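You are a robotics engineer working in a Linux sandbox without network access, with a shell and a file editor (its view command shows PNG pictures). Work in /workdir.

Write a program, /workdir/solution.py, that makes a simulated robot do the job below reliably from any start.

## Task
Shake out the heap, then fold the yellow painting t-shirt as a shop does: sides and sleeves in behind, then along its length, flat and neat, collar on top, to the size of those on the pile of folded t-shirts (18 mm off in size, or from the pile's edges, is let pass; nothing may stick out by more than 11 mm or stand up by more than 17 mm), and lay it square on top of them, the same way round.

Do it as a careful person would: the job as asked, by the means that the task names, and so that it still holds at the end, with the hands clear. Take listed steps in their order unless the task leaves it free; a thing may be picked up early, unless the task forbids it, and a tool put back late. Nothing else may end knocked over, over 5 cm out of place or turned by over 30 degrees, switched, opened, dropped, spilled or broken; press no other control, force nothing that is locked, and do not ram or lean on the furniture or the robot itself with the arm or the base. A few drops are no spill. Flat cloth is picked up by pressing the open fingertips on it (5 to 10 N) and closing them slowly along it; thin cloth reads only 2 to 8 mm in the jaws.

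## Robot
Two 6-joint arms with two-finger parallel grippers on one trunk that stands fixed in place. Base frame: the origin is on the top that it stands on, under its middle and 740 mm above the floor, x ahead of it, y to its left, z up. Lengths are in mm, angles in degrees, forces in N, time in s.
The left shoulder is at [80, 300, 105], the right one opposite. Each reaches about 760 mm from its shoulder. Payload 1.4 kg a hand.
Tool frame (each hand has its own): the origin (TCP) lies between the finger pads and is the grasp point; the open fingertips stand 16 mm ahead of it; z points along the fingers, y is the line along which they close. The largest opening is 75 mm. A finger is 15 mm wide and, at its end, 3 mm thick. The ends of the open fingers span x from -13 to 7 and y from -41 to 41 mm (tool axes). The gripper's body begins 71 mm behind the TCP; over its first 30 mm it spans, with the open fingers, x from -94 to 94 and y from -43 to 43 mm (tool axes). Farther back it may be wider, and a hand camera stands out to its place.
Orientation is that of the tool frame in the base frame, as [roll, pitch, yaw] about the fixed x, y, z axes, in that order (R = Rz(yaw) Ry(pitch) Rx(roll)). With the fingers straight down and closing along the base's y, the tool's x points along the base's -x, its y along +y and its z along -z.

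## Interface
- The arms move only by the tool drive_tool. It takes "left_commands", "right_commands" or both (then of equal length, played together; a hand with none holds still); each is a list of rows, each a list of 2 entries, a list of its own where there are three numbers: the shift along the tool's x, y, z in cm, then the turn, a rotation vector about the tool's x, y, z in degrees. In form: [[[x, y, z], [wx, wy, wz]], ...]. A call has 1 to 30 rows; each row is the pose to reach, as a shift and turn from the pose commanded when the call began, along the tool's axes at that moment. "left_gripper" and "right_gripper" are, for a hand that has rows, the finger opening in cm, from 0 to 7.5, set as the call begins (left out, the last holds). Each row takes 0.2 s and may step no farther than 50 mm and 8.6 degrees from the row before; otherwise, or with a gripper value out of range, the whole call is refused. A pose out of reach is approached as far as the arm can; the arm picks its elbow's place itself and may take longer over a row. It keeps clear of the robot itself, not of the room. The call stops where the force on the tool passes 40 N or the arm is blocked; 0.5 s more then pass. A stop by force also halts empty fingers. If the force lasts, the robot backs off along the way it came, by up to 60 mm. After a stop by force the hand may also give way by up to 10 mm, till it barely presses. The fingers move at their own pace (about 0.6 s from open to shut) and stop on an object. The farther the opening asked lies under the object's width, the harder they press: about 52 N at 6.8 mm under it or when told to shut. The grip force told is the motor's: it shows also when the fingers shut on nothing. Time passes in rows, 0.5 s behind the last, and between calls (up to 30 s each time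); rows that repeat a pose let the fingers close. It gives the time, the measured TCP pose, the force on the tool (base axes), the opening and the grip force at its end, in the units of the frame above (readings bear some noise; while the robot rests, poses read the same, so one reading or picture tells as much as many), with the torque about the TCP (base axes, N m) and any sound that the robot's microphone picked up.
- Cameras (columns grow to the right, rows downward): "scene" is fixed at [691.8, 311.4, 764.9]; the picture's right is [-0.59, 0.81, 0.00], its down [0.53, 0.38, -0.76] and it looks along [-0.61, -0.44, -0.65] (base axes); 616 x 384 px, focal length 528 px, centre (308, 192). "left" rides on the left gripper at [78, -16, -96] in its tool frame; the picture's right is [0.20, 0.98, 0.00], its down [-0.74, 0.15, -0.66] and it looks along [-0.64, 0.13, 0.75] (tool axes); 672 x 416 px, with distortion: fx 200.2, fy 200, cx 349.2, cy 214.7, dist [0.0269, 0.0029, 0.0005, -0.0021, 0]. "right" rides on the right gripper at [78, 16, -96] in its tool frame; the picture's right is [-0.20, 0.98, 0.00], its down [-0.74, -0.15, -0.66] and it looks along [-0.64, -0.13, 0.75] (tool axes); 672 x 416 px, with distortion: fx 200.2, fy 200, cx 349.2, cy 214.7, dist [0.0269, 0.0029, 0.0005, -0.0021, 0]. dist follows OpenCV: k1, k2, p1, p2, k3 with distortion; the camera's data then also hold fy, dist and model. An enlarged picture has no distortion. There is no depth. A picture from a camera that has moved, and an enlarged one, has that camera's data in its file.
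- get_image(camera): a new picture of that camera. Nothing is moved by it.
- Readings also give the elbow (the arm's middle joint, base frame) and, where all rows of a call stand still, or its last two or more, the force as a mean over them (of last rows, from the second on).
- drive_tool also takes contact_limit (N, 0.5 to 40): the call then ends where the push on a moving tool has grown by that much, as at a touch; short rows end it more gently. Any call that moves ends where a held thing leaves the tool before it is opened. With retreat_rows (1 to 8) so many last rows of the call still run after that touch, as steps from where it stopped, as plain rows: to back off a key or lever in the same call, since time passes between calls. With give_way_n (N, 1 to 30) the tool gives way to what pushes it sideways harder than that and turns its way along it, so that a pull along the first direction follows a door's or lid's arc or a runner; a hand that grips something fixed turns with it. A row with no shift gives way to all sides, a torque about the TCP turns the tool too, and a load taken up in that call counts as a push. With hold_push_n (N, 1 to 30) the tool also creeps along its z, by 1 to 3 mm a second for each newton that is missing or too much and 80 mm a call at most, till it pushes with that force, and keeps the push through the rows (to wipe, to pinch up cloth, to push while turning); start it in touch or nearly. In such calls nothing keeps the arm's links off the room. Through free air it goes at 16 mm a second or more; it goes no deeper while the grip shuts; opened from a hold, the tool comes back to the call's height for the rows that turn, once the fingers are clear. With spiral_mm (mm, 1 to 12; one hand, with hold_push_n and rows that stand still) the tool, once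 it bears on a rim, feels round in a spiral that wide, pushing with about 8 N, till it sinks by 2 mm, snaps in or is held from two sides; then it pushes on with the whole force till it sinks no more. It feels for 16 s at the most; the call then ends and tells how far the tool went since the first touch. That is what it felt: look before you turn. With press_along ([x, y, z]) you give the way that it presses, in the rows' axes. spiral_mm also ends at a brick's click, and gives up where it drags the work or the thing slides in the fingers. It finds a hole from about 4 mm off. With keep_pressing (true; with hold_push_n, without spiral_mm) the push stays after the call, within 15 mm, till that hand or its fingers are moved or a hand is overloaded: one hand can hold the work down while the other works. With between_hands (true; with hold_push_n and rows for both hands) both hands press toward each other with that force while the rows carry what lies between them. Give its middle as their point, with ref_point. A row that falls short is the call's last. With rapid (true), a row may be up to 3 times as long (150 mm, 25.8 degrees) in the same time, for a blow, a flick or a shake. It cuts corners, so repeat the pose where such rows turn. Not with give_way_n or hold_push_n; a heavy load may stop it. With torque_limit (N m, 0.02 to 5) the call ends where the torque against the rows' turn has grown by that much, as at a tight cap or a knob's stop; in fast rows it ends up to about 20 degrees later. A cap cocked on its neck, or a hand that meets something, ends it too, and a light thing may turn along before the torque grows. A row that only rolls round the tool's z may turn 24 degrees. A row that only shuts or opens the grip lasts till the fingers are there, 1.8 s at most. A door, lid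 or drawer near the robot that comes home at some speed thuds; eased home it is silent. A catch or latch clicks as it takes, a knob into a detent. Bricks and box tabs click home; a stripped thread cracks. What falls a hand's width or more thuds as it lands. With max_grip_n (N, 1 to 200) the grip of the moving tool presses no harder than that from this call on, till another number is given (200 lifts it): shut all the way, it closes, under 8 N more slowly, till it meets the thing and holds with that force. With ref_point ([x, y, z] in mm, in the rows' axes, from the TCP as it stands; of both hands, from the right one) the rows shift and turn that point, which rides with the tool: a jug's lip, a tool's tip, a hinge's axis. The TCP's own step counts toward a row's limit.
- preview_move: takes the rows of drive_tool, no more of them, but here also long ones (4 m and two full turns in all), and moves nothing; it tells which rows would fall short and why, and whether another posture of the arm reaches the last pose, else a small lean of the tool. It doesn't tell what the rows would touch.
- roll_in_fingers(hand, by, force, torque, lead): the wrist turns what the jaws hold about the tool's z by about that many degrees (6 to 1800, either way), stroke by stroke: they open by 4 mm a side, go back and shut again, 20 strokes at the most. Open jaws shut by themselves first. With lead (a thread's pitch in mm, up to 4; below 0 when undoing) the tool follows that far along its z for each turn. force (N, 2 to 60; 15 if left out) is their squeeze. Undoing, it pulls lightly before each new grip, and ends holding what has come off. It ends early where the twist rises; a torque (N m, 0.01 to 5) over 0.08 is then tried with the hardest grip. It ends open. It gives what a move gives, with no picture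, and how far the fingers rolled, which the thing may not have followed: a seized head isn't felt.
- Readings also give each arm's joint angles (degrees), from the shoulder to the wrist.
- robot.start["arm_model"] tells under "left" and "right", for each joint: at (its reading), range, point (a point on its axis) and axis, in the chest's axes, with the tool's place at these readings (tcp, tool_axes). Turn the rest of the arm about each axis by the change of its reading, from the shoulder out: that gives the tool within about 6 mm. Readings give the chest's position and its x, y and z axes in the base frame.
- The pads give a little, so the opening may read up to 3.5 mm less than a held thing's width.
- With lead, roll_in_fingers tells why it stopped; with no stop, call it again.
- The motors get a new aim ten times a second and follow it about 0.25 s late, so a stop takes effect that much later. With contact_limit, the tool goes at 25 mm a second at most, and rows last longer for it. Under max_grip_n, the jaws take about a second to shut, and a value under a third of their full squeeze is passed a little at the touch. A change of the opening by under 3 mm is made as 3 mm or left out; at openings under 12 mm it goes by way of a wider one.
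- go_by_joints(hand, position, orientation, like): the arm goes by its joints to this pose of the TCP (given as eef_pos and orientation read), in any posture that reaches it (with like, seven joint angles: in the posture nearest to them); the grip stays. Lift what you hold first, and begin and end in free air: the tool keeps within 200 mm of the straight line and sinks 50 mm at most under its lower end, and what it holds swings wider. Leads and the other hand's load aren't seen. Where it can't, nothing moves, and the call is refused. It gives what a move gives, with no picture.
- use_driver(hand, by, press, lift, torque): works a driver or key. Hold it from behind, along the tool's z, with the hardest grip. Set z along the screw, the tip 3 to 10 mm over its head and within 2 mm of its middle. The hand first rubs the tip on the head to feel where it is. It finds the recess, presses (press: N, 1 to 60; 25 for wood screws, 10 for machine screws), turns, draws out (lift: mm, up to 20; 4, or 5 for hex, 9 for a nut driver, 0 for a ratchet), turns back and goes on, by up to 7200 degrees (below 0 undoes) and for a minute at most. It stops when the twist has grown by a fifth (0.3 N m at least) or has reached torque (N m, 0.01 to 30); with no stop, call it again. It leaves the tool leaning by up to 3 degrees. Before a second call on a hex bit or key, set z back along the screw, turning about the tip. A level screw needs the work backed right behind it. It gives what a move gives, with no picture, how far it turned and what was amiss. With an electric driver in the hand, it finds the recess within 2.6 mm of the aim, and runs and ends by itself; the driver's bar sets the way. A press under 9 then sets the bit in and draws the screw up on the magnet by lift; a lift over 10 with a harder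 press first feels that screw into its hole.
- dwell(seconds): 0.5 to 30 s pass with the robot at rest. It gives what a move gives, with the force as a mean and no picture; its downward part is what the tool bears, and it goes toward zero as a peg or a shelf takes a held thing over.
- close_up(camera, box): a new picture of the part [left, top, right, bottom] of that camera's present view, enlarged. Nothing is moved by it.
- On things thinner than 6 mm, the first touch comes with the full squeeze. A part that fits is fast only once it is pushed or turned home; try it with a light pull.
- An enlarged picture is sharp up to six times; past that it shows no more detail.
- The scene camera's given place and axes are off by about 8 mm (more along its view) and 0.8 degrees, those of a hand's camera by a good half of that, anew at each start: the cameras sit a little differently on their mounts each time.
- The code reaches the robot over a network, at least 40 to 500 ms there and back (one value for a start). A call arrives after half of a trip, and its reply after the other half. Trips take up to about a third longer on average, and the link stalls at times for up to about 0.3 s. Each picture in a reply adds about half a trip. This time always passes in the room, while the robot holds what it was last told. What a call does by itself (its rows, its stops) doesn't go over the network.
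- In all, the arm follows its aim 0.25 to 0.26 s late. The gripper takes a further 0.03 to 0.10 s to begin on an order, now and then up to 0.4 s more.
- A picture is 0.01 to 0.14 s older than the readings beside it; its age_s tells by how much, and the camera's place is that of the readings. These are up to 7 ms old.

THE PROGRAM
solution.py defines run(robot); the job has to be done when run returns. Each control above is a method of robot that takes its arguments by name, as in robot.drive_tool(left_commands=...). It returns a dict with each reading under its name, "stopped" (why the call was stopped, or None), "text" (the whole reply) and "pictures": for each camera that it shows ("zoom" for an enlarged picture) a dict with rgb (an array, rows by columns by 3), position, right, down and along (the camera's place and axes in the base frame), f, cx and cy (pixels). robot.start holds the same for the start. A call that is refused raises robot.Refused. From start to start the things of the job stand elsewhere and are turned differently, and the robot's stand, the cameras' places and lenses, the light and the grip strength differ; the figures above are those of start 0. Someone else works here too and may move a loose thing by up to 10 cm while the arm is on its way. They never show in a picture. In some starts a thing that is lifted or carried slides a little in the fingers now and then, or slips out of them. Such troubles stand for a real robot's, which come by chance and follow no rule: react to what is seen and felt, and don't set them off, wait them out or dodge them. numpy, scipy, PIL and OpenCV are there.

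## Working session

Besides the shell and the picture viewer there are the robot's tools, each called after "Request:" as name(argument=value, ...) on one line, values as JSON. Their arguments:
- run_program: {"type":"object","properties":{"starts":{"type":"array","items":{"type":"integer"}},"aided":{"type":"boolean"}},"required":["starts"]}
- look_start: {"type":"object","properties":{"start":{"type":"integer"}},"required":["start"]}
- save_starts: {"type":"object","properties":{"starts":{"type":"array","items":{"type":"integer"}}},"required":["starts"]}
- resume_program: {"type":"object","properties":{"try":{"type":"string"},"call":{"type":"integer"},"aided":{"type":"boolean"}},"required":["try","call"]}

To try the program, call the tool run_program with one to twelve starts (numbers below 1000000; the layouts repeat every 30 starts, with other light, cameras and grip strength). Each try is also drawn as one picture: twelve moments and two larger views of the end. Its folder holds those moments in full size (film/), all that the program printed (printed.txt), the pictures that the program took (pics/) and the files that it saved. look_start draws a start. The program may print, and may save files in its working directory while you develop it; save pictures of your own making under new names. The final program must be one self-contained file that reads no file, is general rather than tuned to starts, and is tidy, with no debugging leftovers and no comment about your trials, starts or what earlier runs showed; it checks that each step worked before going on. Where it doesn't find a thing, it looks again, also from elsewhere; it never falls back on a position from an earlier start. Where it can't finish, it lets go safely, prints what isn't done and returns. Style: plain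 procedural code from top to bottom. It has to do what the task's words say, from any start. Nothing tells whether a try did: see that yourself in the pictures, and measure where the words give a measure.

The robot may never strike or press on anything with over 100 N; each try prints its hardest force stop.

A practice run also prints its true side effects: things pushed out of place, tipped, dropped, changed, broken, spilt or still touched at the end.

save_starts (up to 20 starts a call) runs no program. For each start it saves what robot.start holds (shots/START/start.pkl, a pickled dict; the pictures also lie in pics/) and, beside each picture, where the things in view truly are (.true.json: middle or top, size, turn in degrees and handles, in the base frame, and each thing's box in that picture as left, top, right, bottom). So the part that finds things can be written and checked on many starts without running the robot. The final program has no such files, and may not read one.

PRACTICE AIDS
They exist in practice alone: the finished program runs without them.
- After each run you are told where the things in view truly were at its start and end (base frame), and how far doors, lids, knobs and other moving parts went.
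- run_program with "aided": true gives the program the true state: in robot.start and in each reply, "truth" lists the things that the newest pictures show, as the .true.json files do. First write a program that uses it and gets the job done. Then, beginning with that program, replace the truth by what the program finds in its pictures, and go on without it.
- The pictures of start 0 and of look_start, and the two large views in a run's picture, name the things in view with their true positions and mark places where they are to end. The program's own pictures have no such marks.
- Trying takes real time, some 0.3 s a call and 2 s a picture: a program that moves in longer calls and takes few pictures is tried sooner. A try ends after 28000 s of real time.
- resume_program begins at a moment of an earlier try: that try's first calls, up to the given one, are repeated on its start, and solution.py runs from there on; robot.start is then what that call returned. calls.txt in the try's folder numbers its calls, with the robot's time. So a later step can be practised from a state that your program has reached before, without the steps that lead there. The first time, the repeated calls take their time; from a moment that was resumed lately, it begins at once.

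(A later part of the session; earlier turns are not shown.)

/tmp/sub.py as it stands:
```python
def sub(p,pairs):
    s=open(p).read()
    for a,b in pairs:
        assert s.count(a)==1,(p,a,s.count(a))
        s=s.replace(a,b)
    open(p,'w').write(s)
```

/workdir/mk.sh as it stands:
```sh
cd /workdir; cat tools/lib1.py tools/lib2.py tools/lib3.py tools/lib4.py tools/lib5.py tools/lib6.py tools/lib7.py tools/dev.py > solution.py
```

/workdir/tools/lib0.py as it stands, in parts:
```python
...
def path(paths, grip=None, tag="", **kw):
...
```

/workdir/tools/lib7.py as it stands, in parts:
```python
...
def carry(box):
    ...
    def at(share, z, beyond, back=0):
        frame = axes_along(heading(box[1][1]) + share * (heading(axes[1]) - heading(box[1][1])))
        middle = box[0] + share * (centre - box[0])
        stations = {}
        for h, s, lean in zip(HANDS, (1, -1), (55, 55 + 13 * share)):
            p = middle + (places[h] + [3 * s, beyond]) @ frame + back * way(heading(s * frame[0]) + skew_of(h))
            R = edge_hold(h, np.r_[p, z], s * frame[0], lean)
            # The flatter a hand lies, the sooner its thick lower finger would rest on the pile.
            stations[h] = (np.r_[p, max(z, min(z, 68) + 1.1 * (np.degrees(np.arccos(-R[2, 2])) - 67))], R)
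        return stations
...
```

```bash
cd /workdir && cat tools/lib3.py tools/lib4.py
```

```text
# ---------------------------------------------------------------- handling the cloth

def camera_clear(h, p, yaw):
    """The turn nearest to yaw at which the hand's camera stays off the arm's own shoulder."""
    az, r = base_az(h, p), base_distance(h, p)
    least = np.degrees(np.arccos(np.clip((r * r + 78 ** 2 - 106 ** 2) / (2 * 78 * r), -1, 1)))
    return az + np.copysign(np.clip(abs(yaw - az), least, 104), yaw - az)


def hand_yaw(h, p, jaw, later=0):
    """Of the two turns of the hand that close the jaws along jaw, the one that leaves the wrist most room."""
    az = base_az(h, p) - later / 2
    return az + (jaw - 90 - az + 90) % 180 - 90


def upright(h, p, yaw):
    return ori(camera_clear(h, p, yaw))


def leaning(yaw, lean):
    """The hand turned by yaw, its fingers pointing down and, by as many degrees as lean is long, along lean."""
    return Rot.from_rotvec([lean[1], -lean[0], 0], degrees=True).as_matrix() @ ori(yaw)


def easy_lean(h, p, yaw, lean):
    """As much of the lean as the arm can give at p without strain."""
    for share in (1, 0.8, 0.6, 0.4, 0.2):
        R = leaning(yaw, share * lean)
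        q, margin = ik(h, p - TIP * R[:, 2], within_reach(h, p - TIP * R[:, 2], R))
        if margin > 4 and q[1] > -55 and abs(q[0]) < 95 and q[2] < 160:
            return R
    return ori(yaw)


def holds(h):
    return 0.9 < S["last"][h + "_opening"] < 30


def support(p):
    """The height of what lies under that place: the pile or the table."""
    return PILE_TOP * np.all(np.abs(in_frame(p, S["pile"])) < S["pile"][2] + 15)


def press_on(targets, z, width):
    """Comes down from above and presses the open fingertips on the cloth; targets are hand -> (place, orientation)."""
    def at(height):
        return {h: (np.r_[p, support(p) + z + height], R) for h, (p, R) in targets.items()}
    if not swing_to(at(75), grip=width, hold=1, tag="over"):
        return False
    make_up_for_drift(targets)
    step_through(at(32), at(12), at(5), at(-1), tag="press")
    return True


def pinch(targets, z=0, width=36):
    """Pinches the cloth and tells which hands hold it."""
    if not press_on(targets, z, width):
        return []
    still(targets, 1, grip=0, max_grip_n=45, tag="shut")
    return [h for h in targets if holds(h)]


def true_turn(h):
    return tool_error(h, joints(h)) @ S["cmd"][h][1]


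def lift_off(hands):
    move({h: (fingertips(h) + [0, 0, 70], true_turn(h)) for h in hands}, step=45, tag="off")


def let_go(hands, width=36):
    still(hands, 1, grip=width, tag="open")
    lift_off(hands)


def stand_aside(h):
    q = np.array([-25., 0, 65, 70, 90, 0])
    if np.abs(joints(h) - q).max() > 5:
        swing_to({h: q}, grip=75, tag="aside")


def other(h):
    return HANDS[h == "left"]


def slide(h, p, shift, z=2, jaw=0):
    """Presses one hand on the cloth and slides it along."""
    R = upright(h, p + shift, hand_yaw(h, p + shift, jaw))
    if press_on({h: (p, R)}, z + 1, 24):
        z += support(p)
        move({h: (np.r_[p + shift, z], R)}, step=20, hold=1, tag="slide")
        step_through({h: (np.r_[p + shift, z + 15], R)}, {h: (np.r_[p + shift, z + 78], R)}, tag="off")


def shake(hands, stroke):
    def curve(h, p0, R0):
        def at(s):
            p = p0 + np.array(stroke) * np.sin(2 * np.pi * s) ** 2
            return p, within_reach(h, p, R0, 3)
        return at
    follow({h: curve(h, *S["cmd"][h]) for h in hands}, step=np.linalg.norm(stroke) / 1.95, swing=22, rapid=True, tag="shake")


def lag():
    """How far the taut cloth keeps the hands from going apart as told."""
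    return sum(s * (S["cmd"][h][0] - pose(h)[0])[1] for h, s in zip(HANDS, (1, -1)))


def swivel_of(grips):
    return (90 - heading(grips["left"][0] - grips["right"][0]) + 180) % 360 - 180


def spread_out(grips, hem_chance, by="corners"):
    """Lifts the shirt by two places, draws it taut, shakes it and drags it out on the table; tells how it was laid.

    Held by the hem it is laid "in", toward the robot, else "out", away from it. Held by its top it is laid
    gently, so that the hem doesn't roll under."""
    swivel = swivel_of(grips)
    yaws = {h: hand_yaw(h, p, jaw, swivel) for h, (p, jaw) in grips.items()}
    got = pinch({h: (p, upright(h, p, yaws[h])) for h, (p, jaw) in grips.items()})
    half, y, lay = np.linalg.norm(grips["left"][0] - grips["right"][0]) / 2 - 10, -25, "out"
    yaws = {h: np.clip(yaws[h] + swivel, *limits) for h, limits in zip(HANDS, ((-90, 45), (-45, 90)))}

    def nearest(z):
        return max(115, 60 + np.sqrt(max((140 + z / 6) ** 2 - (300 - abs(y) - half) ** 2, 0)))

    def pair(x, z):
        places = {h: np.array([max(x, nearest(z)), y + s * half, z]) for h, s in zip(HANDS, (1, -1))}
        return {h: (p, upright(h, p, yaws[h])) for h, p in places.items()}

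    def both():
        return all(holds(h) for h in HANDS)
    if got:
        move({h: (np.r_[grips[h][0], 60], true_turn(h)) for h in HANDS}, step=45, tag="lift")
    if not both() and hem_chance > 0.3 and S["misses"] < 2:
        S["misses"] += 1
        if got:
            move({h: (np.r_[grips[h][0], 12], true_turn(h)) for h in HANDS}, step=45, tag="back")
        let_go(HANDS)
        return "missed"
    S["misses"] = 0
    if both():
        move(pair(340, 200), pair(380, 380), step=48, swing=8.2, tag="up")
    while both() and lag() < 12 and half < 250:
        half = min(half + (20 if hem_chance > 0.3 and half < 180 else 28), 265)
        move(pair(380, 380), hold=1, tag="stretch")
    if both():
        half -= max(lag() - 8, 0) / 2
        lay = "in" if half < 200 and hem_chance > (0.15 if 145 < half < 182 else 0.5) else "out"
        if lay == "in":
            y = np.clip(S["pile_edge"] - 270, -70, -15)
        else:
            y = max(min(0, min(S["pile_edge"] - 45, 105 if by == "side" else 999) - half), half - 360)
        log("half", round(half), lay, round(y))  #dev
        move(pair(380, 505 if lay == "in" or half < 140 else 440), step=48, swing=8.2, tag="high")
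        shake(HANDS, (-110, 0, -20))
    if lay == "in":
        x = nearest(8)
        path = [(570, 490), (570, 330), (440, 150), (x + 130, 85), (x + 35, 50)]
        ending = [(x + 52, 10), (x + 52, 8), (x + 25, 8), (x, 8)]
    else:
        drop = np.interp(half, [120, 160], [500, 375])
        x = max(nearest(drop), 220)
        gently = [(x, max(drop, 430))] + [(x + s * (500 - x), t * drop) for s, t in ((0, 1), (0.45, 0.72), (0.8, 0.36))]
        path = (gently if by == "top" else [(220, 420), (220, 330), (350, 150)]) + [(485, 22)]
        ending = [(502, 8)]
    if both():
        move(*[pair(*station) for station in path], step=48, swing=8.2, tag="lay")
    if both():
        half -= max(lag() - 6, 0) / 2
        step_through(*[pair(*station) for station in ending], tag="down")
    got = [h for h in HANDS if holds(h)]
    if len(got) == 1:
        hang_out(got[0])
        return "one"
    S["held"] = {h: fingertips(h)[:2] for h in got}
    let_go(HANDS)
    return lay if got else "dropped"


def hang_out(h):
    """Lifts the shirt by one place, shakes it and drags it out across the table."""
    side = 1 if h == "left" else -1
    stand_aside(other(h))

    def at(y, z, yaw):
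        return {h: (np.array([320, y, z]), ori(-side * yaw))}
    move(at(-60, 300, 50), at(-60 - 130 * side, 510, 50), step=48, swing=8.2, tag="up")
    shake([h], (0, 110 * side, -20))
    end = min(-60 + 220 * side, S["pile_edge"] - 70)
    move(at(-60 - 150 * side, 400, 50), at(-60 + 10 * side, 150, 40), at(end, 10, 20), step=48, swing=8.2, tag="lay")
    S["held"] = {h: np.array([320, end])}
    let_go([h])


def grip_at(mask, p, inset, across=True):
    """Where and how to pinch the shirt at the part of its outline nearest to p: (place, direction of the jaws)."""
    points, edge = mask_points(mask), outline(mask)
    p = edge[np.argmin(np.linalg.norm(edge - p, axis=1))]
    near = points[np.linalg.norm(points - p, axis=1) < 50]
    d = unit(near.mean(0) - p)
    narrow = len(near) * CELL ** 2 < 1500
    return p + (inset + 5 * narrow) * d, heading(d) + 90 * (narrow or not across)


def can_pinch(h, p, yaw):
    """The joint angles for a pinch at p, or None where the hand can't pinch there."""
    tcp, R = aim(h, np.r_[p, 0], upright(h, p, yaw))
    q, margin = ik(h, tcp, R)
    return q if margin >= 3 and R[2, 2] < -0.82 and 100 < p[0] < 535 and base_distance(h, p) > 128 else None


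def room_for(grips):
    """Tells whether both hands reach their grips and keep clear of each other on the way."""
    swivel = swivel_of(grips)
    q = {h: can_pinch(h, p, hand_yaw(h, p, jaw, swivel)) for h, (p, jaw) in grips.items()}
    if abs(swivel) > 115 or any(v is None for v in q.values()):
        return False
    return all(clearance({h: OVERVIEW[h] + s * (q[h] - OVERVIEW[h]) for h in HANDS}) > 62 for s in (1, 0.9, 0.75, 0.5))


def two_grips(mask, left, right, shift=0):
    """Grips near two places of the outline that the hands can take together once the shirt has been shifted."""
    for inset in (20 + 7 * S["misses"], 37):
        for across in ((True, True), (True, False), (False, True), (False, False)):
            grips = {}
            for h, corner, a in zip(HANDS, (left, right), across):
                p, jaw = grip_at(mask, corner, inset, a)
                grips[h] = (p + shift, jaw if base_distance(h, p + shift) < 510 else base_az(h, p + shift) + 90)
            if room_for(grips):
                return grips
    return None


def seen_from_edge(mask, left, right):
    """The frame of the line between two corners, its second axis pointing into the shirt, and the outline in that frame."""
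    middle, across = (left + right) / 2, unit(left - right)
    inward = way(heading(across) + 90)
    inward *= np.sign((mask_points(mask).mean(0) - middle) @ inward)
    return (middle, across, inward), in_frame(even(outline(mask), 2), (middle, np.array([across, inward])))


def like_hem(mask, a, b):
    """Tells whether the outline between two corners is straight, square at its ends and as wide as the hem."""
    u, v = seen_from_edge(mask, a, b)[1]
    edge = np.array([v[np.abs(u - at) < 4].min(initial=999) for at in np.linspace(-140, 140, 9)])
    sides = np.array([[side_at(u, v, s, at, 4) for s in (1, -1)] for at in (30, 50, 70)])
    return max(np.ptp(edge), abs(edge.mean()), np.ptp(sides, axis=0).max()) < 16.5 and np.all(np.abs(sides.sum(1) - 335) < 31)


def hem_grips(mask, left, right):
    """Shallow grips across a straight edge between two corners, so that no flap is left to roll under."""
    (middle, across, inward), (u, v) = seen_from_edge(mask, left, right)
    sides = [(s * u > 110) & (s * u < 215) & (v > 15) & (v < 45) for s in (1, -1)]
    if not all(side.any() for side in sides):
        return None
    at = np.linspace(np.median(u[sides[0]]) - 20, np.median(u[sides[1]]) + 20, 9)
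    edge = np.array([v[np.abs(u - a) < 4].min(initial=999) for a in at])
    if np.ptp(edge) > 28 or abs(edge.mean()) > 30 or not 255 < np.ptp(at) < 335:
        return None
    bite = 9 + 7 * S["misses"]
    grips = {h: (middle + at[k] * across + (edge[k] + bite) * inward, heading(inward)) for h, k in zip(HANDS, (0, -1))}
    return grips if room_for(grips) and all(base_distance(h, p) < 540 for h, (p, jaw) in grips.items()) else None


# ---------------------------------------------------------------- reading the shirt's outline

def even(edge, step=4.0):
    """The outline in even steps, anticlockwise as seen from above."""
    if np.sum(edge[:, 0] * np.roll(edge[:, 1], -1) - edge[:, 1] * np.roll(edge[:, 0], -1)) < 0:
        edge = edge[::-1]
    edge = gaussian_filter1d(edge, 1.5, axis=0, mode="wrap")
    loop = np.vstack([edge, edge[:1]])
    s = np.r_[0, np.cumsum(np.linalg.norm(np.diff(loop, axis=0), axis=1))]
    at = np.arange(0, s[-1] - step / 2, step)
    return np.c_[np.interp(at, s, loop[:, 0]), np.interp(at, s, loop[:, 1])]


def corner_indices(edge, span=9, least=32):
    before, after = edge - np.roll(edge, span, 0), np.roll(edge, -span, 0) - edge
    bend = (heading(after.T) - heading(before.T) + 180) % 360 - 180
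    return np.flatnonzero((bend > least) & (bend >= maximum_filter1d(bend, 13, mode="wrap")))


def mask_points(mask):
    return from_cell(np.argwhere(mask)[:, ::-1])


def area(mask):
    return mask.sum() * CELL ** 2


def in_frame(points, frame):
    """Places as (across, along) from a frame's origin; a frame begins with its origin and its two axes."""
    return np.moveaxis((points[..., :2] - frame[0]) @ frame[1].T, -1, 0)


def axes_along(angle):
    return np.array([way(angle + 90), way(angle)])


def paint_area(rgb, mask):
    """How much of the blue and green paint on the shirt's front is in view, in square millimetres."""
    inner = cv2.erode(mask.astype(np.uint8), disc(8)) > 0
    r, g, b = np.moveaxis(rgb + 3.0, -1, 0)
    return np.sum(inner & (g / r > np.median((g / r)[mask]) + 0.16)) * CELL ** 2


def shirt_frame(mask, a, b):
    """The middle of the hem, the axes across and along the body, and the body's half width."""
    edge, origin = even(outline(mask)), (a + b) / 2
    axes = np.array([way(heading(a - b)), way(heading(b - a) + 90)])
    for _ in range(3):
        u, v = axes @ (edge - origin).T
        sides = [(s * u > 60) & (v > 45) & (v < 230) for s in (1, -1)]
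        if min(side.sum() for side in sides) < 15:
            return None
        lines = np.array([np.polyfit(v[side], u[side], 1) for side in sides])
        slope, offset = lines.mean(0)
        origin = origin + offset * axes[0] + np.median(v[(np.abs(u - offset) < 80) & (v < 120)]) * axes[1]
        axes = axes_along(heading(axes[1] + slope * axes[0]))
    return origin, axes, np.polyval(lines[0] - lines[1], 140) / 2


def fit_box(mask):
    """The middle of a roughly square-cornered outline, its axes across and along, and its half sizes."""
    edge = even(outline(mask), 2)
    centre, _, angle = cv2.minAreaRect(edge.astype(np.float32))
    centre, angle = np.array(centre), (angle + 45) % 90 - 45
    for _ in range(3):
        axes = axes_along(angle)
        u, v = in_frame(edge, (centre, axes))
        between_ends = np.abs(v) < 0.35 * np.ptp(v)
        (slope, left), (other_slope, right) = (np.polyfit(v[k], u[k], 1) for k in (between_ends & (s * u > 0.25 * np.ptp(u)) for s in (1, -1)))
        near, far = np.percentile(v[np.abs(u) < 0.35 * np.ptp(u)], [10, 85])
        centre = centre + np.array([left + right, near + far]) / 2 @ axes
        angle += np.degrees(slope + other_slope) / 2
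    return centre, axes_along(angle), np.array([left - right, far - near]) / 2 + CELL / 2


def side_at(u, v, side, at, reach=6):
    """How far out the outline lies on one side (1 left, -1 right) about that place along the shirt."""
    return (side * u[np.abs(v - at) < reach]).max(initial=0)
```

```bash
cd /workdir && cat tools/lib5.py tools/lib6.py tools/dev.py
```

```text
# Half of the flat shirt, across and along from the middle of its hem, and its hem corners, cuffs and shoulders.
HALF = np.array([(0, 0), (172, 0), (172, 285), (222, 272), (268, 362), (176, 462), (58, 486), (0, 470)], np.float32)
MARKS = np.array([(172, 0), (-172, 0), (255, 335), (-255, 335), (176, 455), (-176, 455)], float)
# How near a hold by two of these marks (or by any other place, last) comes to a flat shirt.
WORTH = np.array([[0.0, 1.0, 0.5, 0.3, 0.5, 0.3, 0.15],
                  [1.0, 0.0, 0.3, 0.5, 0.3, 0.5, 0.15],
                  [0.5, 0.3, 0.0, 0.7, 0.0, 0.6, 0.2],
                  [0.3, 0.5, 0.7, 0.0, 0.6, 0.0, 0.2],
                  [0.5, 0.3, 0.0, 0.6, 0.0, 0.5, 0.15],
                  [0.3, 0.5, 0.6, 0.0, 0.5, 0.0, 0.15],
                  [0.15, 0.15, 0.2, 0.2, 0.15, 0.15, 0.05]])


def pattern(step, least, most):
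    """Places on the flat shirt that lie between least and most from its edge."""
    shape = np.vstack([HALF, HALF[-2:0:-1] * np.float32([-1, 1])])
    grid = np.stack(np.meshgrid(np.arange(-270.0, 271, step), np.arange(0.0, 490, step)), -1).reshape(-1, 2)
    return grid[[least <= cv2.pointPolygonTest(shape, tuple(p), True) < most for p in grid]]


def hung(points, a, b, span, depth):
    """Where places of the flat shirt come to lie, along and below the line of two grips, when it hangs by a and b."""
    e, length = unit(b - a), np.linalg.norm(b - a)
    along, below = (points - a) @ e, (points - a) @ [-e[1], e[0]]
    beyond = along - np.clip(along, 0, length)
    return np.c_[(along - beyond) * span / length + 0.4 * beyond, depth * np.sqrt(below ** 2 + 0.7 * beyond ** 2)]


def creases(rgb, mask):
    inner = cv2.erode(mask.astype(np.uint8), disc(4))
    return np.minimum(cv2.morphologyEx(np.log(rgb[..., 0] + np.float32(10)), cv2.MORPH_BLACKHAT, disc(3)), 0.3) * inner, inner.astype(np.float32)


def guess_marks(rgb, mask, corners, held):
    """Fits the hanging pattern to a shirt that was laid down from two grips: the likely places of its marks, with weights."""
    start, span = held["left"], np.linalg.norm(held["right"] - held["left"])
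    e = unit(held["right"] - start)
    axes = np.array([e, np.sign((mask_points(mask).mean(0) - start) @ [e[1], -e[0]]) * np.array([e[1], -e[0]])])
    grid = np.float32(to_cell(start + np.stack(np.meshgrid(np.arange(-120, 720, 10), np.arange(-10, 550, 10)), -1) @ axes))
    seen = cv2.remap(mask.astype(np.uint8), grid, None, cv2.INTER_NEAREST)
    seen[0] = 0
    dark, inner = (cv2.GaussianBlur(im, (0, 0), 5) for im in creases(rgb, mask))
    rough = cv2.remap(dark / (inner + 0.05), grid, None, cv2.INTER_LINEAR)
    rough = (rough - rough[seen > 0].mean()) / rough[seen > 0].std() * seen

    def draw(points):
        im = np.zeros(seen.shape, np.uint8)
        im[tuple(np.clip(np.int32(np.round((points + [120, 10]) / 10)), 0, [83, 55]).T[::-1])] = 1
        return cv2.morphologyEx(im, cv2.MORPH_CLOSE, np.ones((3, 3), np.uint8)) > 0

    def distance(im):
        return np.minimum(cv2.distanceTransform(np.uint8(im == 0), cv2.DIST_L2, 3), 6)
    cloth, spots, outside = pattern(10, 2, 999), pattern(27, 4, 40), distance(seen)
    sleeve = np.abs(cloth[:, 0]) > 176
    costs, places = [], []
    for a in spots[spots[:, 0] >= 0]:
        for b in spots[np.abs(np.linalg.norm(spots - a, axis=1) - span) < 62]:
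            for depth in (0.7, 0.8, 0.9):
                points, marks = hung(cloth, a, b, span, depth), start + hung(MARKS, a, b, span, depth) @ axes
                body, upper = draw(points[~sleeve]), draw(points[sleeve | (cloth[:, 1] > 330)])
                costs.append(2.5 * outside[body & ~upper].sum() + (outside - 1.2 * rough)[upper].sum() + 1.35 * distance(body | upper)[seen > 0].sum()
                             + 1.9 * np.minimum(np.linalg.norm(marks[:2, None] - corners, axis=2).min(1), 70).sum()
                             + 0.4 * abs(np.linalg.norm(b - a) - span) + 870 * depth)
                places.append(marks)
    if not costs:
        return np.zeros((0, 6, 2)), np.zeros(0)
    best = np.argsort(costs)[:150]
    weights = np.exp((min(costs) - np.array(costs)[best]) / 100)
    return np.array(places)[best], weights / weights.sum()


def promising_pairs(rgb, mask, held):
    """Pairs of the outline's corners, the best to lift by first: (corner, corner, chance that they are the hem's)."""
    edge = even(outline(mask))
    corners = edge[corner_indices(edge, 9, 35)]
    hull = cv2.approxPolyDP(cv2.convexHull(edge.astype(np.float32)), 12, True)[:, 0]
    corners = np.array(list(corners) + [p for p in hull if not any(np.linalg.norm(p - c) < 40 for c in corners)], float)
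    gaps = np.linalg.norm(corners[:, None] - corners, axis=2)
    worth, hem = 0.2 * gaps / 500, 0 * gaps
    if len(held) == 2:
        places, weights = guess_marks(rgb, mask, corners, held)
        away = np.linalg.norm(places[:, None] - corners[:, None], axis=3)
        near = np.exp(-(away / 75) ** 2 - (away - away.min(1, keepdims=True)) / 25)
        share = np.concatenate([near, np.full(near.shape[:2] + (1,), 0.12)], 2)
        share /= share.sum(2, keepdims=True)
        worth = 0.3 * worth + np.einsum("k,kia,ab,kjb->ij", weights, share, WORTH, share, optimize=True)
        hem = np.einsum("k,ki,kj->ij", weights, share[..., 0], share[..., 1])
        again = np.linalg.norm(corners[:, None] - list(held.values()), axis=2).min(1) < 70
        worth[np.ix_(again, again)] *= 0.3
    bulk = np.sum(np.linalg.norm(mask_points(mask) - corners[:, None], axis=2) < 50, 1) * CELL ** 2
    sharp = np.clip(1.5 - bulk / 3500, 0.4, 1)
    worth = worth * np.outer(sharp, sharp)
    for i, j in zip(*np.nonzero(np.triu(np.abs(gaps - 330) < 50))):
        if like_hem(mask, corners[i], corners[j]):
            worth[i, j] += 0.6
            hem[i, j] += 0.55
    order = sorted(zip(*np.nonzero(np.triu(gaps > 230))), key=lambda ij: -worth[ij])
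    return [(corners[i], corners[j], hem[i, j] + hem[j, i]) for i, j in order]


# ---------------------------------------------------------------- shaking out

def shake_by_one(mask):
    """Shakes the shirt out by a place that stands far out from its middle and was not held last."""
    edge = outline(mask)
    score = np.linalg.norm(edge - mask_points(mask).mean(0), axis=1)
    for held in S["held"].values():
        score -= 1000 * (np.linalg.norm(edge - held, axis=1) < 80)
    for k in np.argsort(-score)[::5]:
        p, jaw = grip_at(mask, edge[k], 24 + 12 * (S["misses"] % 4))
        for h in (HANDS if p[1] > -40 else HANDS[::-1]):
            yaw = hand_yaw(h, p, jaw)
            if can_pinch(h, p, yaw) is not None:
                stand_aside(other(h))
                if pinch({h: (p, upright(h, p, yaw))}, width=46):
                    S["misses"] = 0
                    hang_out(h)
                else:
                    S["misses"] += 1
                    let_go([h])
                return


def corner_toward(mask, p, direction, reach):
    """Of the outline near p, the place that stands out farthest in that direction."""
    edge = even(outline(mask))
    return edge[np.argmax(edge @ unit(direction) - 10 * np.maximum(np.linalg.norm(edge - p, axis=1) - reach, 0))]


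def grips_on(mask, a, b, hem_chance, either=True):
    """Grips at two corners, the first for the left hand unless either hand may take it."""
    orders = [(a, b)] if not either else [(a, b), (b, a)] if a[1] > b[1] else [(b, a), (a, b)]
    for left, right in orders:
        grips = (hem_chance > 0.3 and hem_grips(mask, left, right)) or two_grips(mask, left, right)
        if grips:
            return grips
    return None


def shift_for(mask, a, b, either):
    """The shortest slide after which the hands can take two corners together: (hand, where to press, shift)."""
    inner, y = mask_points(cv2.erode(mask.astype(np.uint8), disc(12))), mask_points(mask)[:, 1]
    shifts = sorted((np.array([dx, dy]) for dx in (0, -35, -70) for dy in (0, -45, 45, -90, 90, -135, 135, -180, 180)), key=np.linalg.norm)
    for shift in shifts[1:] if len(inner) else []:
        if (shift[1] > 0 and y.max() + shift[1] > S["pile_edge"] - 15) or (shift[1] < 0 and y.min() + shift[1] < -420):
            continue
        if two_grips(mask, a, b, shift) or (either and two_grips(mask, b, a, shift)):
            shift = shift + 20 * unit(shift)
            for p in inner[np.argsort(np.linalg.norm(inner - (a + b) / 2 - 150 * unit(shift), axis=1))[:3000:150]]:
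                h = "left" if p[1] + shift[1] / 2 > 0 else "right"
                if all(can_pinch(h, q, hand_yaw(h, p + shift, 0)) is not None for q in (p, p + shift)):
                    return h, p, shift
    return None


def take_pair(mask, a, b, hem_chance, either=True):
    """Grips at two corners, if need be after sliding the shirt to where the hands have room; gives its outline as well."""
    for attempt in range(3):
        grips = grips_on(mask, a, b, hem_chance, either)
        plan = not grips and attempt < 2 and shift_for(mask, a, b, either)
        if not plan:
            return mask, grips
        h, p, shift = plan
        log("shift", p.round(), shift.round())  #dev
        stand_aside(other(h))
        slide(h, p, shift)
        S["held"] = {hand: place + shift for hand, place in S["held"].items()}
        middle = (a + b) / 2
        outward = unit(middle - mask_points(mask).mean(0))
        mask = look()[1]
        a, b = (corner_toward(mask, c + shift, outward + unit(c - middle), 60) for c in (a, b))


def flaw_of(rgb, mask, frame):
    """How far the shirt is from lying flat with both sleeves out; under 1 it is fit to be folded."""
    u, v = in_frame(cells(), frame)
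    halves = [np.ptp(u[mask & (np.abs(v - at) < 5)]) / 2 for at in (60, 120, 180, 220)]
    sleeves = [(s * u[mask & (v > 230)]).max() - frame[2] for s in (1, -1)]
    short = min(458, 572 - frame[0][0]) - v[mask].max()
    dark, inner = creases(rgb, mask)
    rough = 100 * np.mean(dark[(inner > 0) & (np.abs(u) < 140) & (v > 40) & (v < 400)] > 0.07)
    flaws = [(174 - min(halves)) / 12, (max(halves[:3]) - 176) / 10, 22 / max(min(sleeves), 1), short / 13, rough / 1.1, abs(heading(frame[1][1])) / 10]
    log("flaws", np.int32(halves), np.int32(sleeves), "x0", round(frame[0][0]), round(v[mask].max()), round(rough, 1), round(heading(frame[1][1])), np.round(flaws, 1))  #dev
    return max(flaws)


def cuffs(mask, frame):
    edge = even(outline(mask))
    u, v = in_frame(edge, frame)
    return [edge[np.argmax(side * u + 0.35 * v - 1000 * ((v < 250) | (edge[:, 0] > 535)))] for side in (1, -1)]


def flatten(laid):
    """Shakes the shirt out until it lies flat on its front, its hem toward the robot; gives its outline and frame."""
    tries = 0
    while S["last"]["clock"] < TIME_LIMIT:
        S["name"] = laid  #dev
        for poses in (OVERVIEW, CLOSE, LEFTWARD):
            rgb, mask = look(poses)
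            if area(mask) > 5000:
                break
        else:
            return None
        grips, hem_chance, by = None, 0, "corners"
        frame = shirt_frame(mask, S["held"]["left"], S["held"]["right"]) if laid == "in" else None
        if frame and frame[2] > 145 and in_frame(mask_points(mask), frame)[1].max() > 340:
            tries = 0
            log("paint", paint_area(rgb, mask))  #dev
            if paint_area(rgb, mask) > 120:
                # Hung by one side and then by the hem, it comes to lie on its other face.
                corner, by = corner_toward(mask, S["held"]["left"], frame[1][0] - frame[1][1], 60), "side"
                for at in (340, 370, 300, 260):
                    grips = grips or two_grips(mask, corner, frame[0] + [frame[2] + 10, at] @ frame[1])
            elif flaw_of(rgb, mask, frame) < 1 + 0.15 * S["polished"]:
                return mask, frame
            else:
                S["polished"] += 1
                (mask, grips), by = take_pair(mask, *cuffs(mask, frame), 0), "top"
        elif laid == "side":
            far, hem_chance = S["held"]["left"], 1
            mask, grips = take_pair(mask, corner_toward(mask, far - [290, 0], [-1, 0.8], 110), corner_toward(mask, far, [1, 1], 60), 1, False)
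        elif laid == "top":
            points, hem_chance = mask_points(mask), 0.6
            mask, grips = take_pair(mask, *[corner_toward(mask, points.mean(0), [-1, 0.7 * s], 400) for s in (1, -1)], hem_chance)
        elif area(mask) > 30000:
            for n, (a, b, hem_chance) in enumerate(promising_pairs(rgb, mask, S["held"])[:12]):
                if n == 0 and tries > (9 if hem_chance > 0.3 else 6):
                    break
                if n == 0 and len(S["held"]) == 2:
                    mask, grips = take_pair(mask, a, b, hem_chance)
                else:
                    grips = grips_on(mask, a, b, hem_chance)
                if grips:
                    break
        tries += 1
        if not grips:
            shake_by_one(mask)
            laid, tries = "one", 0
            continue
        log("grips", round(hem_chance, 2), {h: (np.int32(g[0]).tolist(), round(g[1])) for h, g in grips.items()})  #dev
        result = spread_out(grips, hem_chance, by)
        if result != "missed":
            laid = by if result == "out" else result
    return None


import time, pickle, os


def log(*a):
    with open("log.txt", "a") as f:
        print(*a, file=f)


def start_no():
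    return int(os.getcwd().split("start")[-1].split("_")[0])


def dev_begin(robot):
    S.update(t0=time.time(), name="x")
    if "arm_model" not in robot.start:
        robot.start["arm_model"] = pickle.load(open("/workdir/shots/%d/start.pkl" % (start_no() % 30), "rb"))["arm_model"]


def show(tag=""):
    r = S["last"]
    s = "%s t=%.1f/%.0f" % (tag, r["clock"], time.time() - S["t0"])
    for h in HANDS:
        p, R = pose(h)
        if np.abs(p - S.get("p" + h, 0)).max() > .8 or abs(r[h + "_opening"] - S.get("o" + h, 0)) > .8:
            s += " | %s %s e%s/%.0f tilt%.0f F%s o%.1f g%.0f" % (h[0], p.round().astype(int), (S["cmd"][h][0] - p).round().astype(int), np.degrees(np.linalg.norm(rotvec(S["cmd"][h][1].T @ R))), np.degrees(np.arccos(-R[2, 2])), np.round(r[h + "_ft_force"]).astype(int), r[h + "_opening"], r[h + "_finger_force"])
        S["p" + h], S["o" + h] = p, r[h + "_opening"]
    s += " c%.0f" % clearance({h: joints(h) for h in HANDS})
    log(s, "STOP " + str(r["stopped"]) if r["stopped"] else "")
    extra = [l for l in r["text"].splitlines() if not l.startswith(("stops so far", "left_", "right_", "left joints", "right joints", "clock", "chest", "truth"))]
    if extra:
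        log("     NOTE", " ".join(extra)[:300])


def truth(name="yellow"):
    t = [x for x in S["last"].get("truth") or [] if name in x["name"]]
    return t[0] if t else None


def tr():
    t = truth()
    if t is not None:
        log("   T", np.int32(t["own_corners"]).tolist(), np.int32(t["neck"]).tolist(), t["lies_open"], t["top_z"])


def keep(name, thing):
    S["n"] = S.get("n", 0) + 1
    pickle.dump(thing, open("%02d_%s.pkl" % (S["n"], name), "wb"))


def zoom_at(pic, box, z=15):
    h = pic["cam"]
    x, y = np.meshgrid(box[:2], box[2:])
    u, v = project(pic, np.c_[x.ravel(), y.ravel(), [z] * 4])
    rect = [int(max(u.min(), 0)), int(max(v.min(), 0)), int(min(u.max(), 672)), int(min(v.max(), 416))]
    return correct(h, prepare(h, S["robot"].close_up(camera=h, box=rect)["pictures"]["zoom"]), False)


def dev_look(pics, z):
    name = S["name"]
    rgb, mask = merge(pics, z)
    keep(name, (pics, S["last"].get("truth"), dict(S["held"])))
    if name in ("sides", "length") and hasattr(S["robot"], "__dict__") and not S.get("dry"):
        box = (50, 580, -190, 110) if name == "sides" else (180, 520, -200, 120)
        pickle.dump(([zoom_at(p, box) for p in pics], box, z, pics), open("%02d_st_%s.pkl" % (S["n"], name), "wb"))
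    cv2.imwrite("%02d_%s.png" % (S["n"], name), rgb[20:350, 150:550, ::-1])
    log("VIEW", S["n"], name, "area %.2f" % (area(mask) / 175000), "t", S["last"]["clock"])
    tr()


def dev_pile(pics, box):
    t = truth("red")
    keep("pile", (pics, S["last"].get("truth"), box))
    log("PILE", box[0].round(), round(heading(box[1][1]), 1), 2 * box[2].round(1), "true", t and (t["centre"], t["yaw"] - 90))


def dev_on_pile(pics, mask, errors):
    keep(S["name"], (pics, S["last"].get("truth"), S["pile"], S["pile_reach"]))
    c = S["pile"][0]
    rgb, free = plan_view(pics[0], 58)
    box = (c + (CORNERS[[0, 1, 3, 2]] * S["pile"][2]) @ S["pile"][1])
    cv2.polylines(rgb, [np.int32(np.round(to_cell(box)))], True, (0, 0, 255), 1)
    if area(mask) > 5000:
        cv2.polylines(rgb, [np.int32(to_cell(outline(mask)))], True, (255, 255, 255), 1)
        b = fit_box(mask)
        log("ONPILE", S["name"], np.int32(errors).tolist(), "size", np.int32(2 * b[2]), "off", np.int32(in_frame(b[0], S["pile"])), round(heading(b[1][1]) - heading(S["pile"][1][1]), 1), "out", standing_out(mask, b).round())
    cv2.imwrite("%02d_%s.png" % (S["n"], S["name"]), cv2.getRectSubPix(rgb[..., ::-1].copy(), (220, 181), tuple(map(float, to_cell(c)))))
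    tr()
    t, r = truth(), truth("red")
    if t and r:
        log("   TC", np.int32(in_frame(np.array(t["corners"]), (np.array(r["centre"][:2]), axes_along(r["yaw"] - 90))).T).tolist(), "red", r["centre"], r["yaw"] - 90, "top", t["top_z"])


def snap(name, box):
    if not S.get("dry"):
        pics = [photo(h) for h in HANDS]
        S["k"] = S.get("k", 0) + 1
        cv2.imwrite("snap%d_%s.jpg" % (S["k"], name), np.hstack([p["rgb"] for p in pics])[..., ::-1])
        pickle.dump((pics, S["last"].get("truth"), box, {h: fingertips(h) for h in HANDS}), open("snap%d_%s.pk" % (S["k"], name), "wb"))
```

```bash
cd /workdir && cat /tmp/sub.py && python - <<'E'
import sys; sys.path.insert(0,'/tmp')
from sub import sub
sub('tools/lib7.py',[("np.degrees(np.arccos(-R[2, 2])) - 67","np.degrees(np.arccos(min(-R[2, 2], 1))) - 67")])
E
sh mk.sh; python /tmp/r2.py 2>&1 | tail -35; timeout 500 python tools/dry.py 86 2>&1 | tail -15
```

```text
def sub(p,pairs):
    s=open(p).read()
    for a,b in pairs:
        assert s.count(a)==1,(p,a,s.count(a))
        s=s.replace(a,b)
    open(p,'w').write(s)
0 [357 412] 7.0 [  5.   12.8 102.2] 25.4 32.2
1 [322 417] 8.0 [ 5.2 10.6 94.4] 25.6 32.2
2 [346 387] -4.0 [ 5.   9.8 91. ] 25.6 32.2
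3 [324 383] -7.0 [ 5.   8.4 90.2] 25.8 32.2
4 [377 358] -9.0 [ 5.   8.3 96.2] 25.4 32.2
5 [380 424] -1.0 [ 5.1  5.4 87.1] 26.0 32.2
6 [323 410] -8.0 [ 5.2  9.3 73.8] 26.0 32.2
7 [367 352] -3.0 [ 5.3 11.1 94.2] 25.4 32.2
8 [331 463] 1.0 [ 5.2  7.2 56. ] 25.8 32.2
9 [368 426] 4.0 [ 5.1 10.9 84.5] 25.8 32.2
10 [310 400] 10.0 [ 5.  10.1 93.8] 25.4 32.2
11 [336 338] -2.0 [  5.2   5.6 102.2] 25.0 32.2
12 [330 361] -11.0 [ 5.3  7.2 90.1] 25.4 32.2
13 [368 339] -13.0 [ 5.   7.8 91. ] 25.6 32.2
14 [336 415] 3.0 [ 5.2  5.9 89.5] 25.8 32.2
15 [329 342] 27.0 [  5.1  16.3 102.2] 25.8 32.2
16 [325 445] -16.0 [ 5.   6.7 21.3] 25.8 32.2
17 [357 429] 4.0 [ 5.   9.8 77.6] 25.8 32.2
18 [343 411] -7.0 [ 5.1  5.7 90.7] 25.8 32.2
19 [339 429] -6.0 [ 5.   5.2 76.5] 26.0 32.2
20 [378 331] -4.0 [  5.1   9.  102.2] 25.6 32.2
21 [379 379] -11.0 [ 5.   7.3 76.1] 26.0 32.2
22 [334 450] -21.0 [ 5.1  6.6 25.2] 26.4 32.2
23 [359 364] 21.0 [  5.1  11.8 102.2] 25.4 32.2
24 [375 373] 0.0 [ 5.1  5.1 90.7] 25.6 32.2
25 [333 325] -16.0 [ 5.   5.4 87.6] 25.2 32.2
26 [390 431] 9.0 [  5.    5.2 102.2] 25.0 32.2
27 [368 417] 17.0 [  5.   10.4 102.2] 25.4 32.2
28 [393 401] 6.0 [ 5.   5.4 90.3] 25.6 32.2
29 [334 375] 16.0 [  5.1   7.5 102.2] 25.4 32.2
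86 clock 358.0 [390.0, 431.0] 9.0
```

Request:
run_program(starts=[86,87,68,82,75,76,65,69,73,70,83,85], aided=true)

```text
start 86: the program ran to its end; ended at 375 s after 241 calls; force stops 0; side effects: none; picture: runs/031_start86/film.png
truly, at the start (base frame, mm): yellow painting t-shirt middle [245.0, 61.0, 35.0], its own corners (two of the hem, then the upper outer ends) [[250.0, 142.0, 2.0], [268.0, 66.0, 1.0], [147.0, 44.0, 1.0], [318.0, 122.0, 3.0]], the middle of its top edge [192.0, -30.0, 2.0], 17% lying open; folded red t-shirt middle [390.0, 431.0, 31.0], turned 99.0 degrees; folded blue t-shirt middle [378.0, 419.0, 10.0], turned 96.0 degrees
truly, at the end (base frame, mm): yellow painting t-shirt middle [387.0, -14.0, 2.0], its own corners (two of the hem, then the upper outer ends) [[144.0, -177.0, 5.0], [137.0, 156.0, 7.0], [508.0, 237.0, 12.0], [521.0, -267.0, 9.0]], the middle of its top edge [567.0, -10.0, -38.0], 93% lying open; folded blue t-shirt middle [378.0, 419.0, 10.0], turned 96.0 degrees; folded red t-shirt middle [390.0, 431.0, 31.0], turned 99.0 degrees

start 87: the program ran to its end; ended at 516 s after 324 calls; force stops 0; side effects: none; picture: runs/031_start87/film.png
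truly, at the start (base frame, mm): yellow painting t-shirt middle [225.0, 79.0, 35.0], its own corners (two of the hem, then the upper outer ends) [[220.0, -2.0, 2.0], [202.0, 74.0, 1.0], [323.0, 96.0, 1.0], [152.0, 18.0, 3.0]], the middle of its top edge [278.0, 170.0, 2.0], 17% lying open; folded red t-shirt middle [368.0, 417.0, 31.0], turned 107.0 degrees; folded blue t-shirt middle [359.0, 404.0, 10.0], turned 104.0 degrees
truly, at the end (base frame, mm): yellow painting t-shirt middle [340.0, -60.0, 20.0], its own corners (two of the hem, then the upper outer ends) [[329.0, -225.0, 5.0], [398.0, -270.0, 9.0], [330.0, -46.0, 8.0], [262.0, -9.0, 52.0]], the middle of its top edge [316.0, 79.0, 4.0], 36% lying open; folded blue t-shirt middle [359.0, 404.0, 10.0], turned 104.0 degrees; folded red t-shirt middle [368.0, 417.0, 31.0], turned 107.0 degrees

start 68: the program ran to its end; ended at 359 s after 227 calls; force stops 0; side effects: none; picture: runs/031_start68/film.png
truly, at the start (base frame, mm): yellow painting t-shirt middle [225.0, 79.0, 35.0], its own corners (two of the hem, then the upper outer ends) [[220.0, -2.0, 2.0], [202.0, 74.0, 1.0], [323.0, 96.0, 1.0], [152.0, 18.0, 3.0]], the middle of its top edge [278.0, 170.0, 2.0], 17% lying open; folded red t-shirt middle [331.0, 463.0, 31.0], turned 91.0 degrees; folded blue t-shirt middle [322.0, 458.0, 10.0], turned 89.0 degrees
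truly, at the end (base frame, mm): yellow painting t-shirt middle [325.0, 3.0, 5.0], its own corners (two of the hem, then the upper outer ends) [[79.0, -164.0, 11.0], [76.0, 130.0, 11.0], [473.0, 174.0, 10.0], [483.0, -186.0, 14.0]], the middle of its top edge [545.0, 16.0, 2.0], 88% lying open; folded blue t-shirt middle [322.0, 458.0, 10.0], turned 89.0 degrees; folded red t-shirt middle [331.0, 463.0, 31.0], turned 91.0 degrees

start 82: the program ran to its end; ended at 407 s after 254 calls; force stops 0; side effects: none; picture: runs/031_start82/film.png
truly, at the start (base frame, mm): yellow painting t-shirt middle [225.0, 79.0, 35.0], its own corners (two of the hem, then the upper outer ends) [[220.0, -2.0, 2.0], [202.0, 74.0, 1.0], [323.0, 96.0, 1.0], [152.0, 18.0, 3.0]], the middle of its top edge [278.0, 170.0, 2.0], 17% lying open; folded red t-shirt middle [334.0, 450.0, 31.0], turned 69.0 degrees; folded blue t-shirt middle [324.0, 448.0, 10.0], turned 67.0 degrees
truly, at the end (base frame, mm): yellow painting t-shirt middle [369.0, -29.0, 14.0], its own corners (two of the hem, then the upper outer ends) [[286.0, -79.0, 15.0], [287.0, 15.0, 20.0], [333.0, 10.0, 8.0], [354.0, -75.0, 9.0]], the middle of its top edge [257.0, -4.0, 3.0], 30% lying open

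start 75: the program ran to its end; ended at 377 s after 205 calls; force stops 0; side effects: none; picture: runs/031_start75/film.png
truly, at the start (base frame, mm): yellow painting t-shirt middle [225.0, 79.0, 35.0], its own corners (two of the hem, then the upper outer ends) [[220.0, -2.0, 2.0], [202.0, 74.0, 1.0], [323.0, 96.0, 1.0], [152.0, 18.0, 3.0]], the middle of its top edge [278.0, 170.0, 2.0], 17% lying open; folded red t-shirt middle [329.0, 342.0, 31.0], turned 117.0 degrees; folded blue t-shirt middle [322.0, 334.0, 10.0], turned 114.0 degrees
truly, at the end (base frame, mm): yellow painting t-shirt middle [406.0, -52.0, 2.0], its own corners (two of the hem, then the upper outer ends) [[181.0, 109.0, 5.0], [178.0, -240.0, 3.0], [566.0, -242.0, -11.0], [539.0, 134.0, 4.0]], the middle of its top edge [567.0, -36.0, -68.0], 83% lying open; folded blue t-shirt middle [322.0, 334.0, 10.0], turned 114.0 degrees; folded red t-shirt middle [329.0, 342.0, 31.0], turned 117.0 degrees

start 76: the program ran to its end; ended at 364 s after 210 calls; force stops 0; side effects: none; picture: runs/031_start76/film.png
truly, at the start (base frame, mm): yellow painting t-shirt middle [245.0, 61.0, 35.0], its own corners (two of the hem, then the upper outer ends) [[250.0, 142.0, 2.0], [268.0, 66.0, 1.0], [147.0, 44.0, 1.0], [318.0, 122.0, 3.0]], the middle of its top edge [192.0, -30.0, 2.0], 17% lying open; folded red t-shirt middle [325.0, 445.0, 31.0], turned 74.0 degrees; folded blue t-shirt middle [316.0, 446.0, 10.0], turned 71.0 degrees
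truly, at the end (base frame, mm): yellow painting t-shirt middle [367.0, -30.0, 4.0], its own corners (two of the hem, then the upper outer ends) [[113.0, -194.0, 2.0], [127.0, 143.0, 11.0], [511.0, 190.0, 7.0], [494.0, -227.0, 8.0]], the middle of its top edge [572.0, -37.0, -13.0], 91% lying open; folded blue t-shirt middle [316.0, 446.0, 10.0], turned 71.0 degrees; folded red t-shirt middle [325.0, 445.0, 31.0], turned 74.0 degrees

start 65: the program ran to its end; ended at 386 s after 206 calls; force stops 0; side effects: none; picture: runs/031_start65/film.png
truly, at the start (base frame, mm): yellow painting t-shirt middle [225.0, 79.0, 35.0], its own corners (two of the hem, then the upper outer ends) [[220.0, -2.0, 2.0], [202.0, 74.0, 1.0], [323.0, 96.0, 1.0], [152.0, 18.0, 3.0]], the middle of its top edge [278.0, 170.0, 2.0], 17% lying open; folded red t-shirt middle [380.0, 424.0, 31.0], turned 89.0 degrees; folded blue t-shirt middle [371.0, 422.0, 10.0], turned 86.0 degrees
truly, at the end (base frame, mm): yellow painting t-shirt middle [327.0, -101.0, 20.0], its own corners (two of the hem, then the upper outer ends) [[322.0, 149.0, 2.0], [320.0, -115.0, 33.0], [261.0, -108.0, 1.0], [354.0, -141.0, 6.0]], the middle of its top edge [391.0, -255.0, 20.0], 31% lying open; folded blue t-shirt middle [371.0, 422.0, 10.0], turned 86.0 degrees; folded red t-shirt middle [380.0, 424.0, 31.0], turned 89.0 degrees

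start 69: the program ran to its end; ended at 390 s after 253 calls; force stops 0; side effects: none; picture: runs/031_start69/film.png
truly, at the start (base frame, mm): yellow painting t-shirt middle [225.0, 79.0, 35.0], its own corners (two of the hem, then the upper outer ends) [[220.0, -2.0, 2.0], [202.0, 74.0, 1.0], [323.0, 96.0, 1.0], [152.0, 18.0, 3.0]], the middle of its top edge [278.0, 170.0, 2.0], 17% lying open; folded red t-shirt middle [368.0, 426.0, 31.0], turned 94.0 degrees; folded blue t-shirt middle [357.0, 419.0, 10.0], turned 92.0 degrees
truly, at the end (base frame, mm): yellow painting t-shirt middle [329.0, -60.0, 18.0], its own corners (two of the hem, then the upper outer ends) [[289.0, -240.0, 7.0], [349.0, -278.0, 5.0], [350.0, -35.0, 1.0], [226.0, 25.0, 5.0]], the middle of its top edge [318.0, 83.0, 4.0], 40% lying open; folded blue t-shirt middle [357.0, 419.0, 10.0], turned 92.0 degrees; folded red t-shirt middle [368.0, 426.0, 31.0], turned 94.0 degrees

start 73: the program ran to its end; ended at 354 s after 202 calls; force stops 0; side effects: none; picture: runs/031_start73/film.png
truly, at the start (base frame, mm): yellow painting t-shirt middle [225.0, 79.0, 35.0], its own corners (two of the hem, then the upper outer ends) [[220.0, -2.0, 2.0], [202.0, 74.0, 1.0], [323.0, 96.0, 1.0], [152.0, 18.0, 3.0]], the middle of its top edge [278.0, 170.0, 2.0], 17% lying open; folded red t-shirt middle [368.0, 339.0, 31.0], turned 77.0 degrees; folded blue t-shirt middle [358.0, 341.0, 10.0], turned 75.0 degrees
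truly, at the end (base frame, mm): yellow painting t-shirt middle [279.0, -49.0, 11.0], its own corners (two of the hem, then the upper outer ends) [[417.0, -222.0, 2.0], [150.0, -195.0, 7.0], [132.0, -160.0, 12.0], [437.0, 158.0, 8.0]], the middle of its top edge [166.0, 108.0, 14.0], 60% lying open; folded blue t-shirt middle [358.0, 341.0, 10.0], turned 75.0 degrees; folded red t-shirt middle [368.0, 339.0, 31.0], turned 77.0 degrees

start 70: the program ran to its end; ended at 355 s after 211 calls; force stops 0; side effects: none; picture: runs/031_start70/film.png
truly, at the start (base frame, mm): yellow painting t-shirt middle [245.0, 61.0, 35.0], its own corners (two of the hem, then the upper outer ends) [[250.0, 142.0, 2.0], [268.0, 66.0, 1.0], [147.0, 44.0, 1.0], [318.0, 122.0, 3.0]], the middle of its top edge [192.0, -30.0, 2.0], 17% lying open; folded red t-shirt middle [310.0, 400.0, 31.0], turned 100.0 degrees; folded blue t-shirt middle [298.0, 388.0, 10.0], turned 97.0 degrees
truly, at the end (base frame, mm): yellow painting t-shirt middle [438.0, 33.0, 13.0], its own corners (two of the hem, then the upper outer ends) [[488.0, -172.0, 2.0], [365.0, -160.0, 5.0], [405.0, 72.0, 1.0], [406.0, 146.0, 14.0]], the middle of its top edge [431.0, 179.0, 4.0], 46% lying open; folded red t-shirt middle [309.0, 395.0, 31.0], turned 100.0 degrees; folded blue t-shirt middle [298.0, 383.0, 10.0], turned 98.0 degrees

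start 83: the program ran to its end; ended at 533 s after 293 calls; force stops 0; side effects: none; picture: runs/031_start83/film.png
truly, at the start (base frame, mm): yellow painting t-shirt middle [225.0, 79.0, 35.0], its own corners (two of the hem, then the upper outer ends) [[220.0, -2.0, 2.0], [202.0, 74.0, 1.0], [323.0, 96.0, 1.0], [152.0, 18.0, 3.0]], the middle of its top edge [278.0, 170.0, 2.0], 17% lying open; folded red t-shirt middle [359.0, 364.0, 31.0], turned 111.0 degrees; folded blue t-shirt middle [350.0, 353.0, 10.0], turned 108.0 degrees
truly, at the end (base frame, mm): yellow painting t-shirt middle [318.0, -41.0, 19.0], its own corners (two of the hem, then the upper outer ends) [[405.0, -133.0, 2.0], [408.0, -166.0, 2.0], [218.0, -113.0, 1.0], [395.0, 3.0, 17.0]], the middle of its top edge [262.0, 87.0, 13.0], 36% lying open; folded red t-shirt middle [359.0, 364.0, 31.0], turned 111.0 degrees; folded blue t-shirt middle [350.0, 353.0, 10.0], turned 108.0 degrees

start 85: the program ran to its end; ended at 358 s after 196 calls; force stops 0; side effects: none; picture: runs/031_start85/film.png
truly, at the start (base frame, mm): yellow painting t-shirt middle [225.0, 79.0, 35.0], its own corners (two of the hem, then the upper outer ends) [[220.0, -2.0, 2.0], [202.0, 74.0, 1.0], [323.0, 96.0, 1.0], [152.0, 18.0, 3.0]], the middle of its top edge [278.0, 170.0, 2.0], 17% lying open; folded red t-shirt middle [333.0, 325.0, 31.0], turned 74.0 degrees; folded blue t-shirt middle [323.0, 325.0, 10.0], turned 71.0 degrees
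truly, at the end (base frame, mm): yellow painting t-shirt middle [366.0, -73.0, 6.0], its own corners (two of the hem, then the upper outer ends) [[199.0, 90.0, 19.0], [215.0, -208.0, 21.0], [469.0, -295.0, 3.0], [498.0, 52.0, 14.0]], the middle of its top edge [565.0, -80.0, 0.0], 77% lying open; folded blue t-shirt middle [323.0, 325.0, 10.0], turned 71.0 degrees; folded red t-shirt middle [333.0, 325.0, 31.0], turned 74.0 degrees
```

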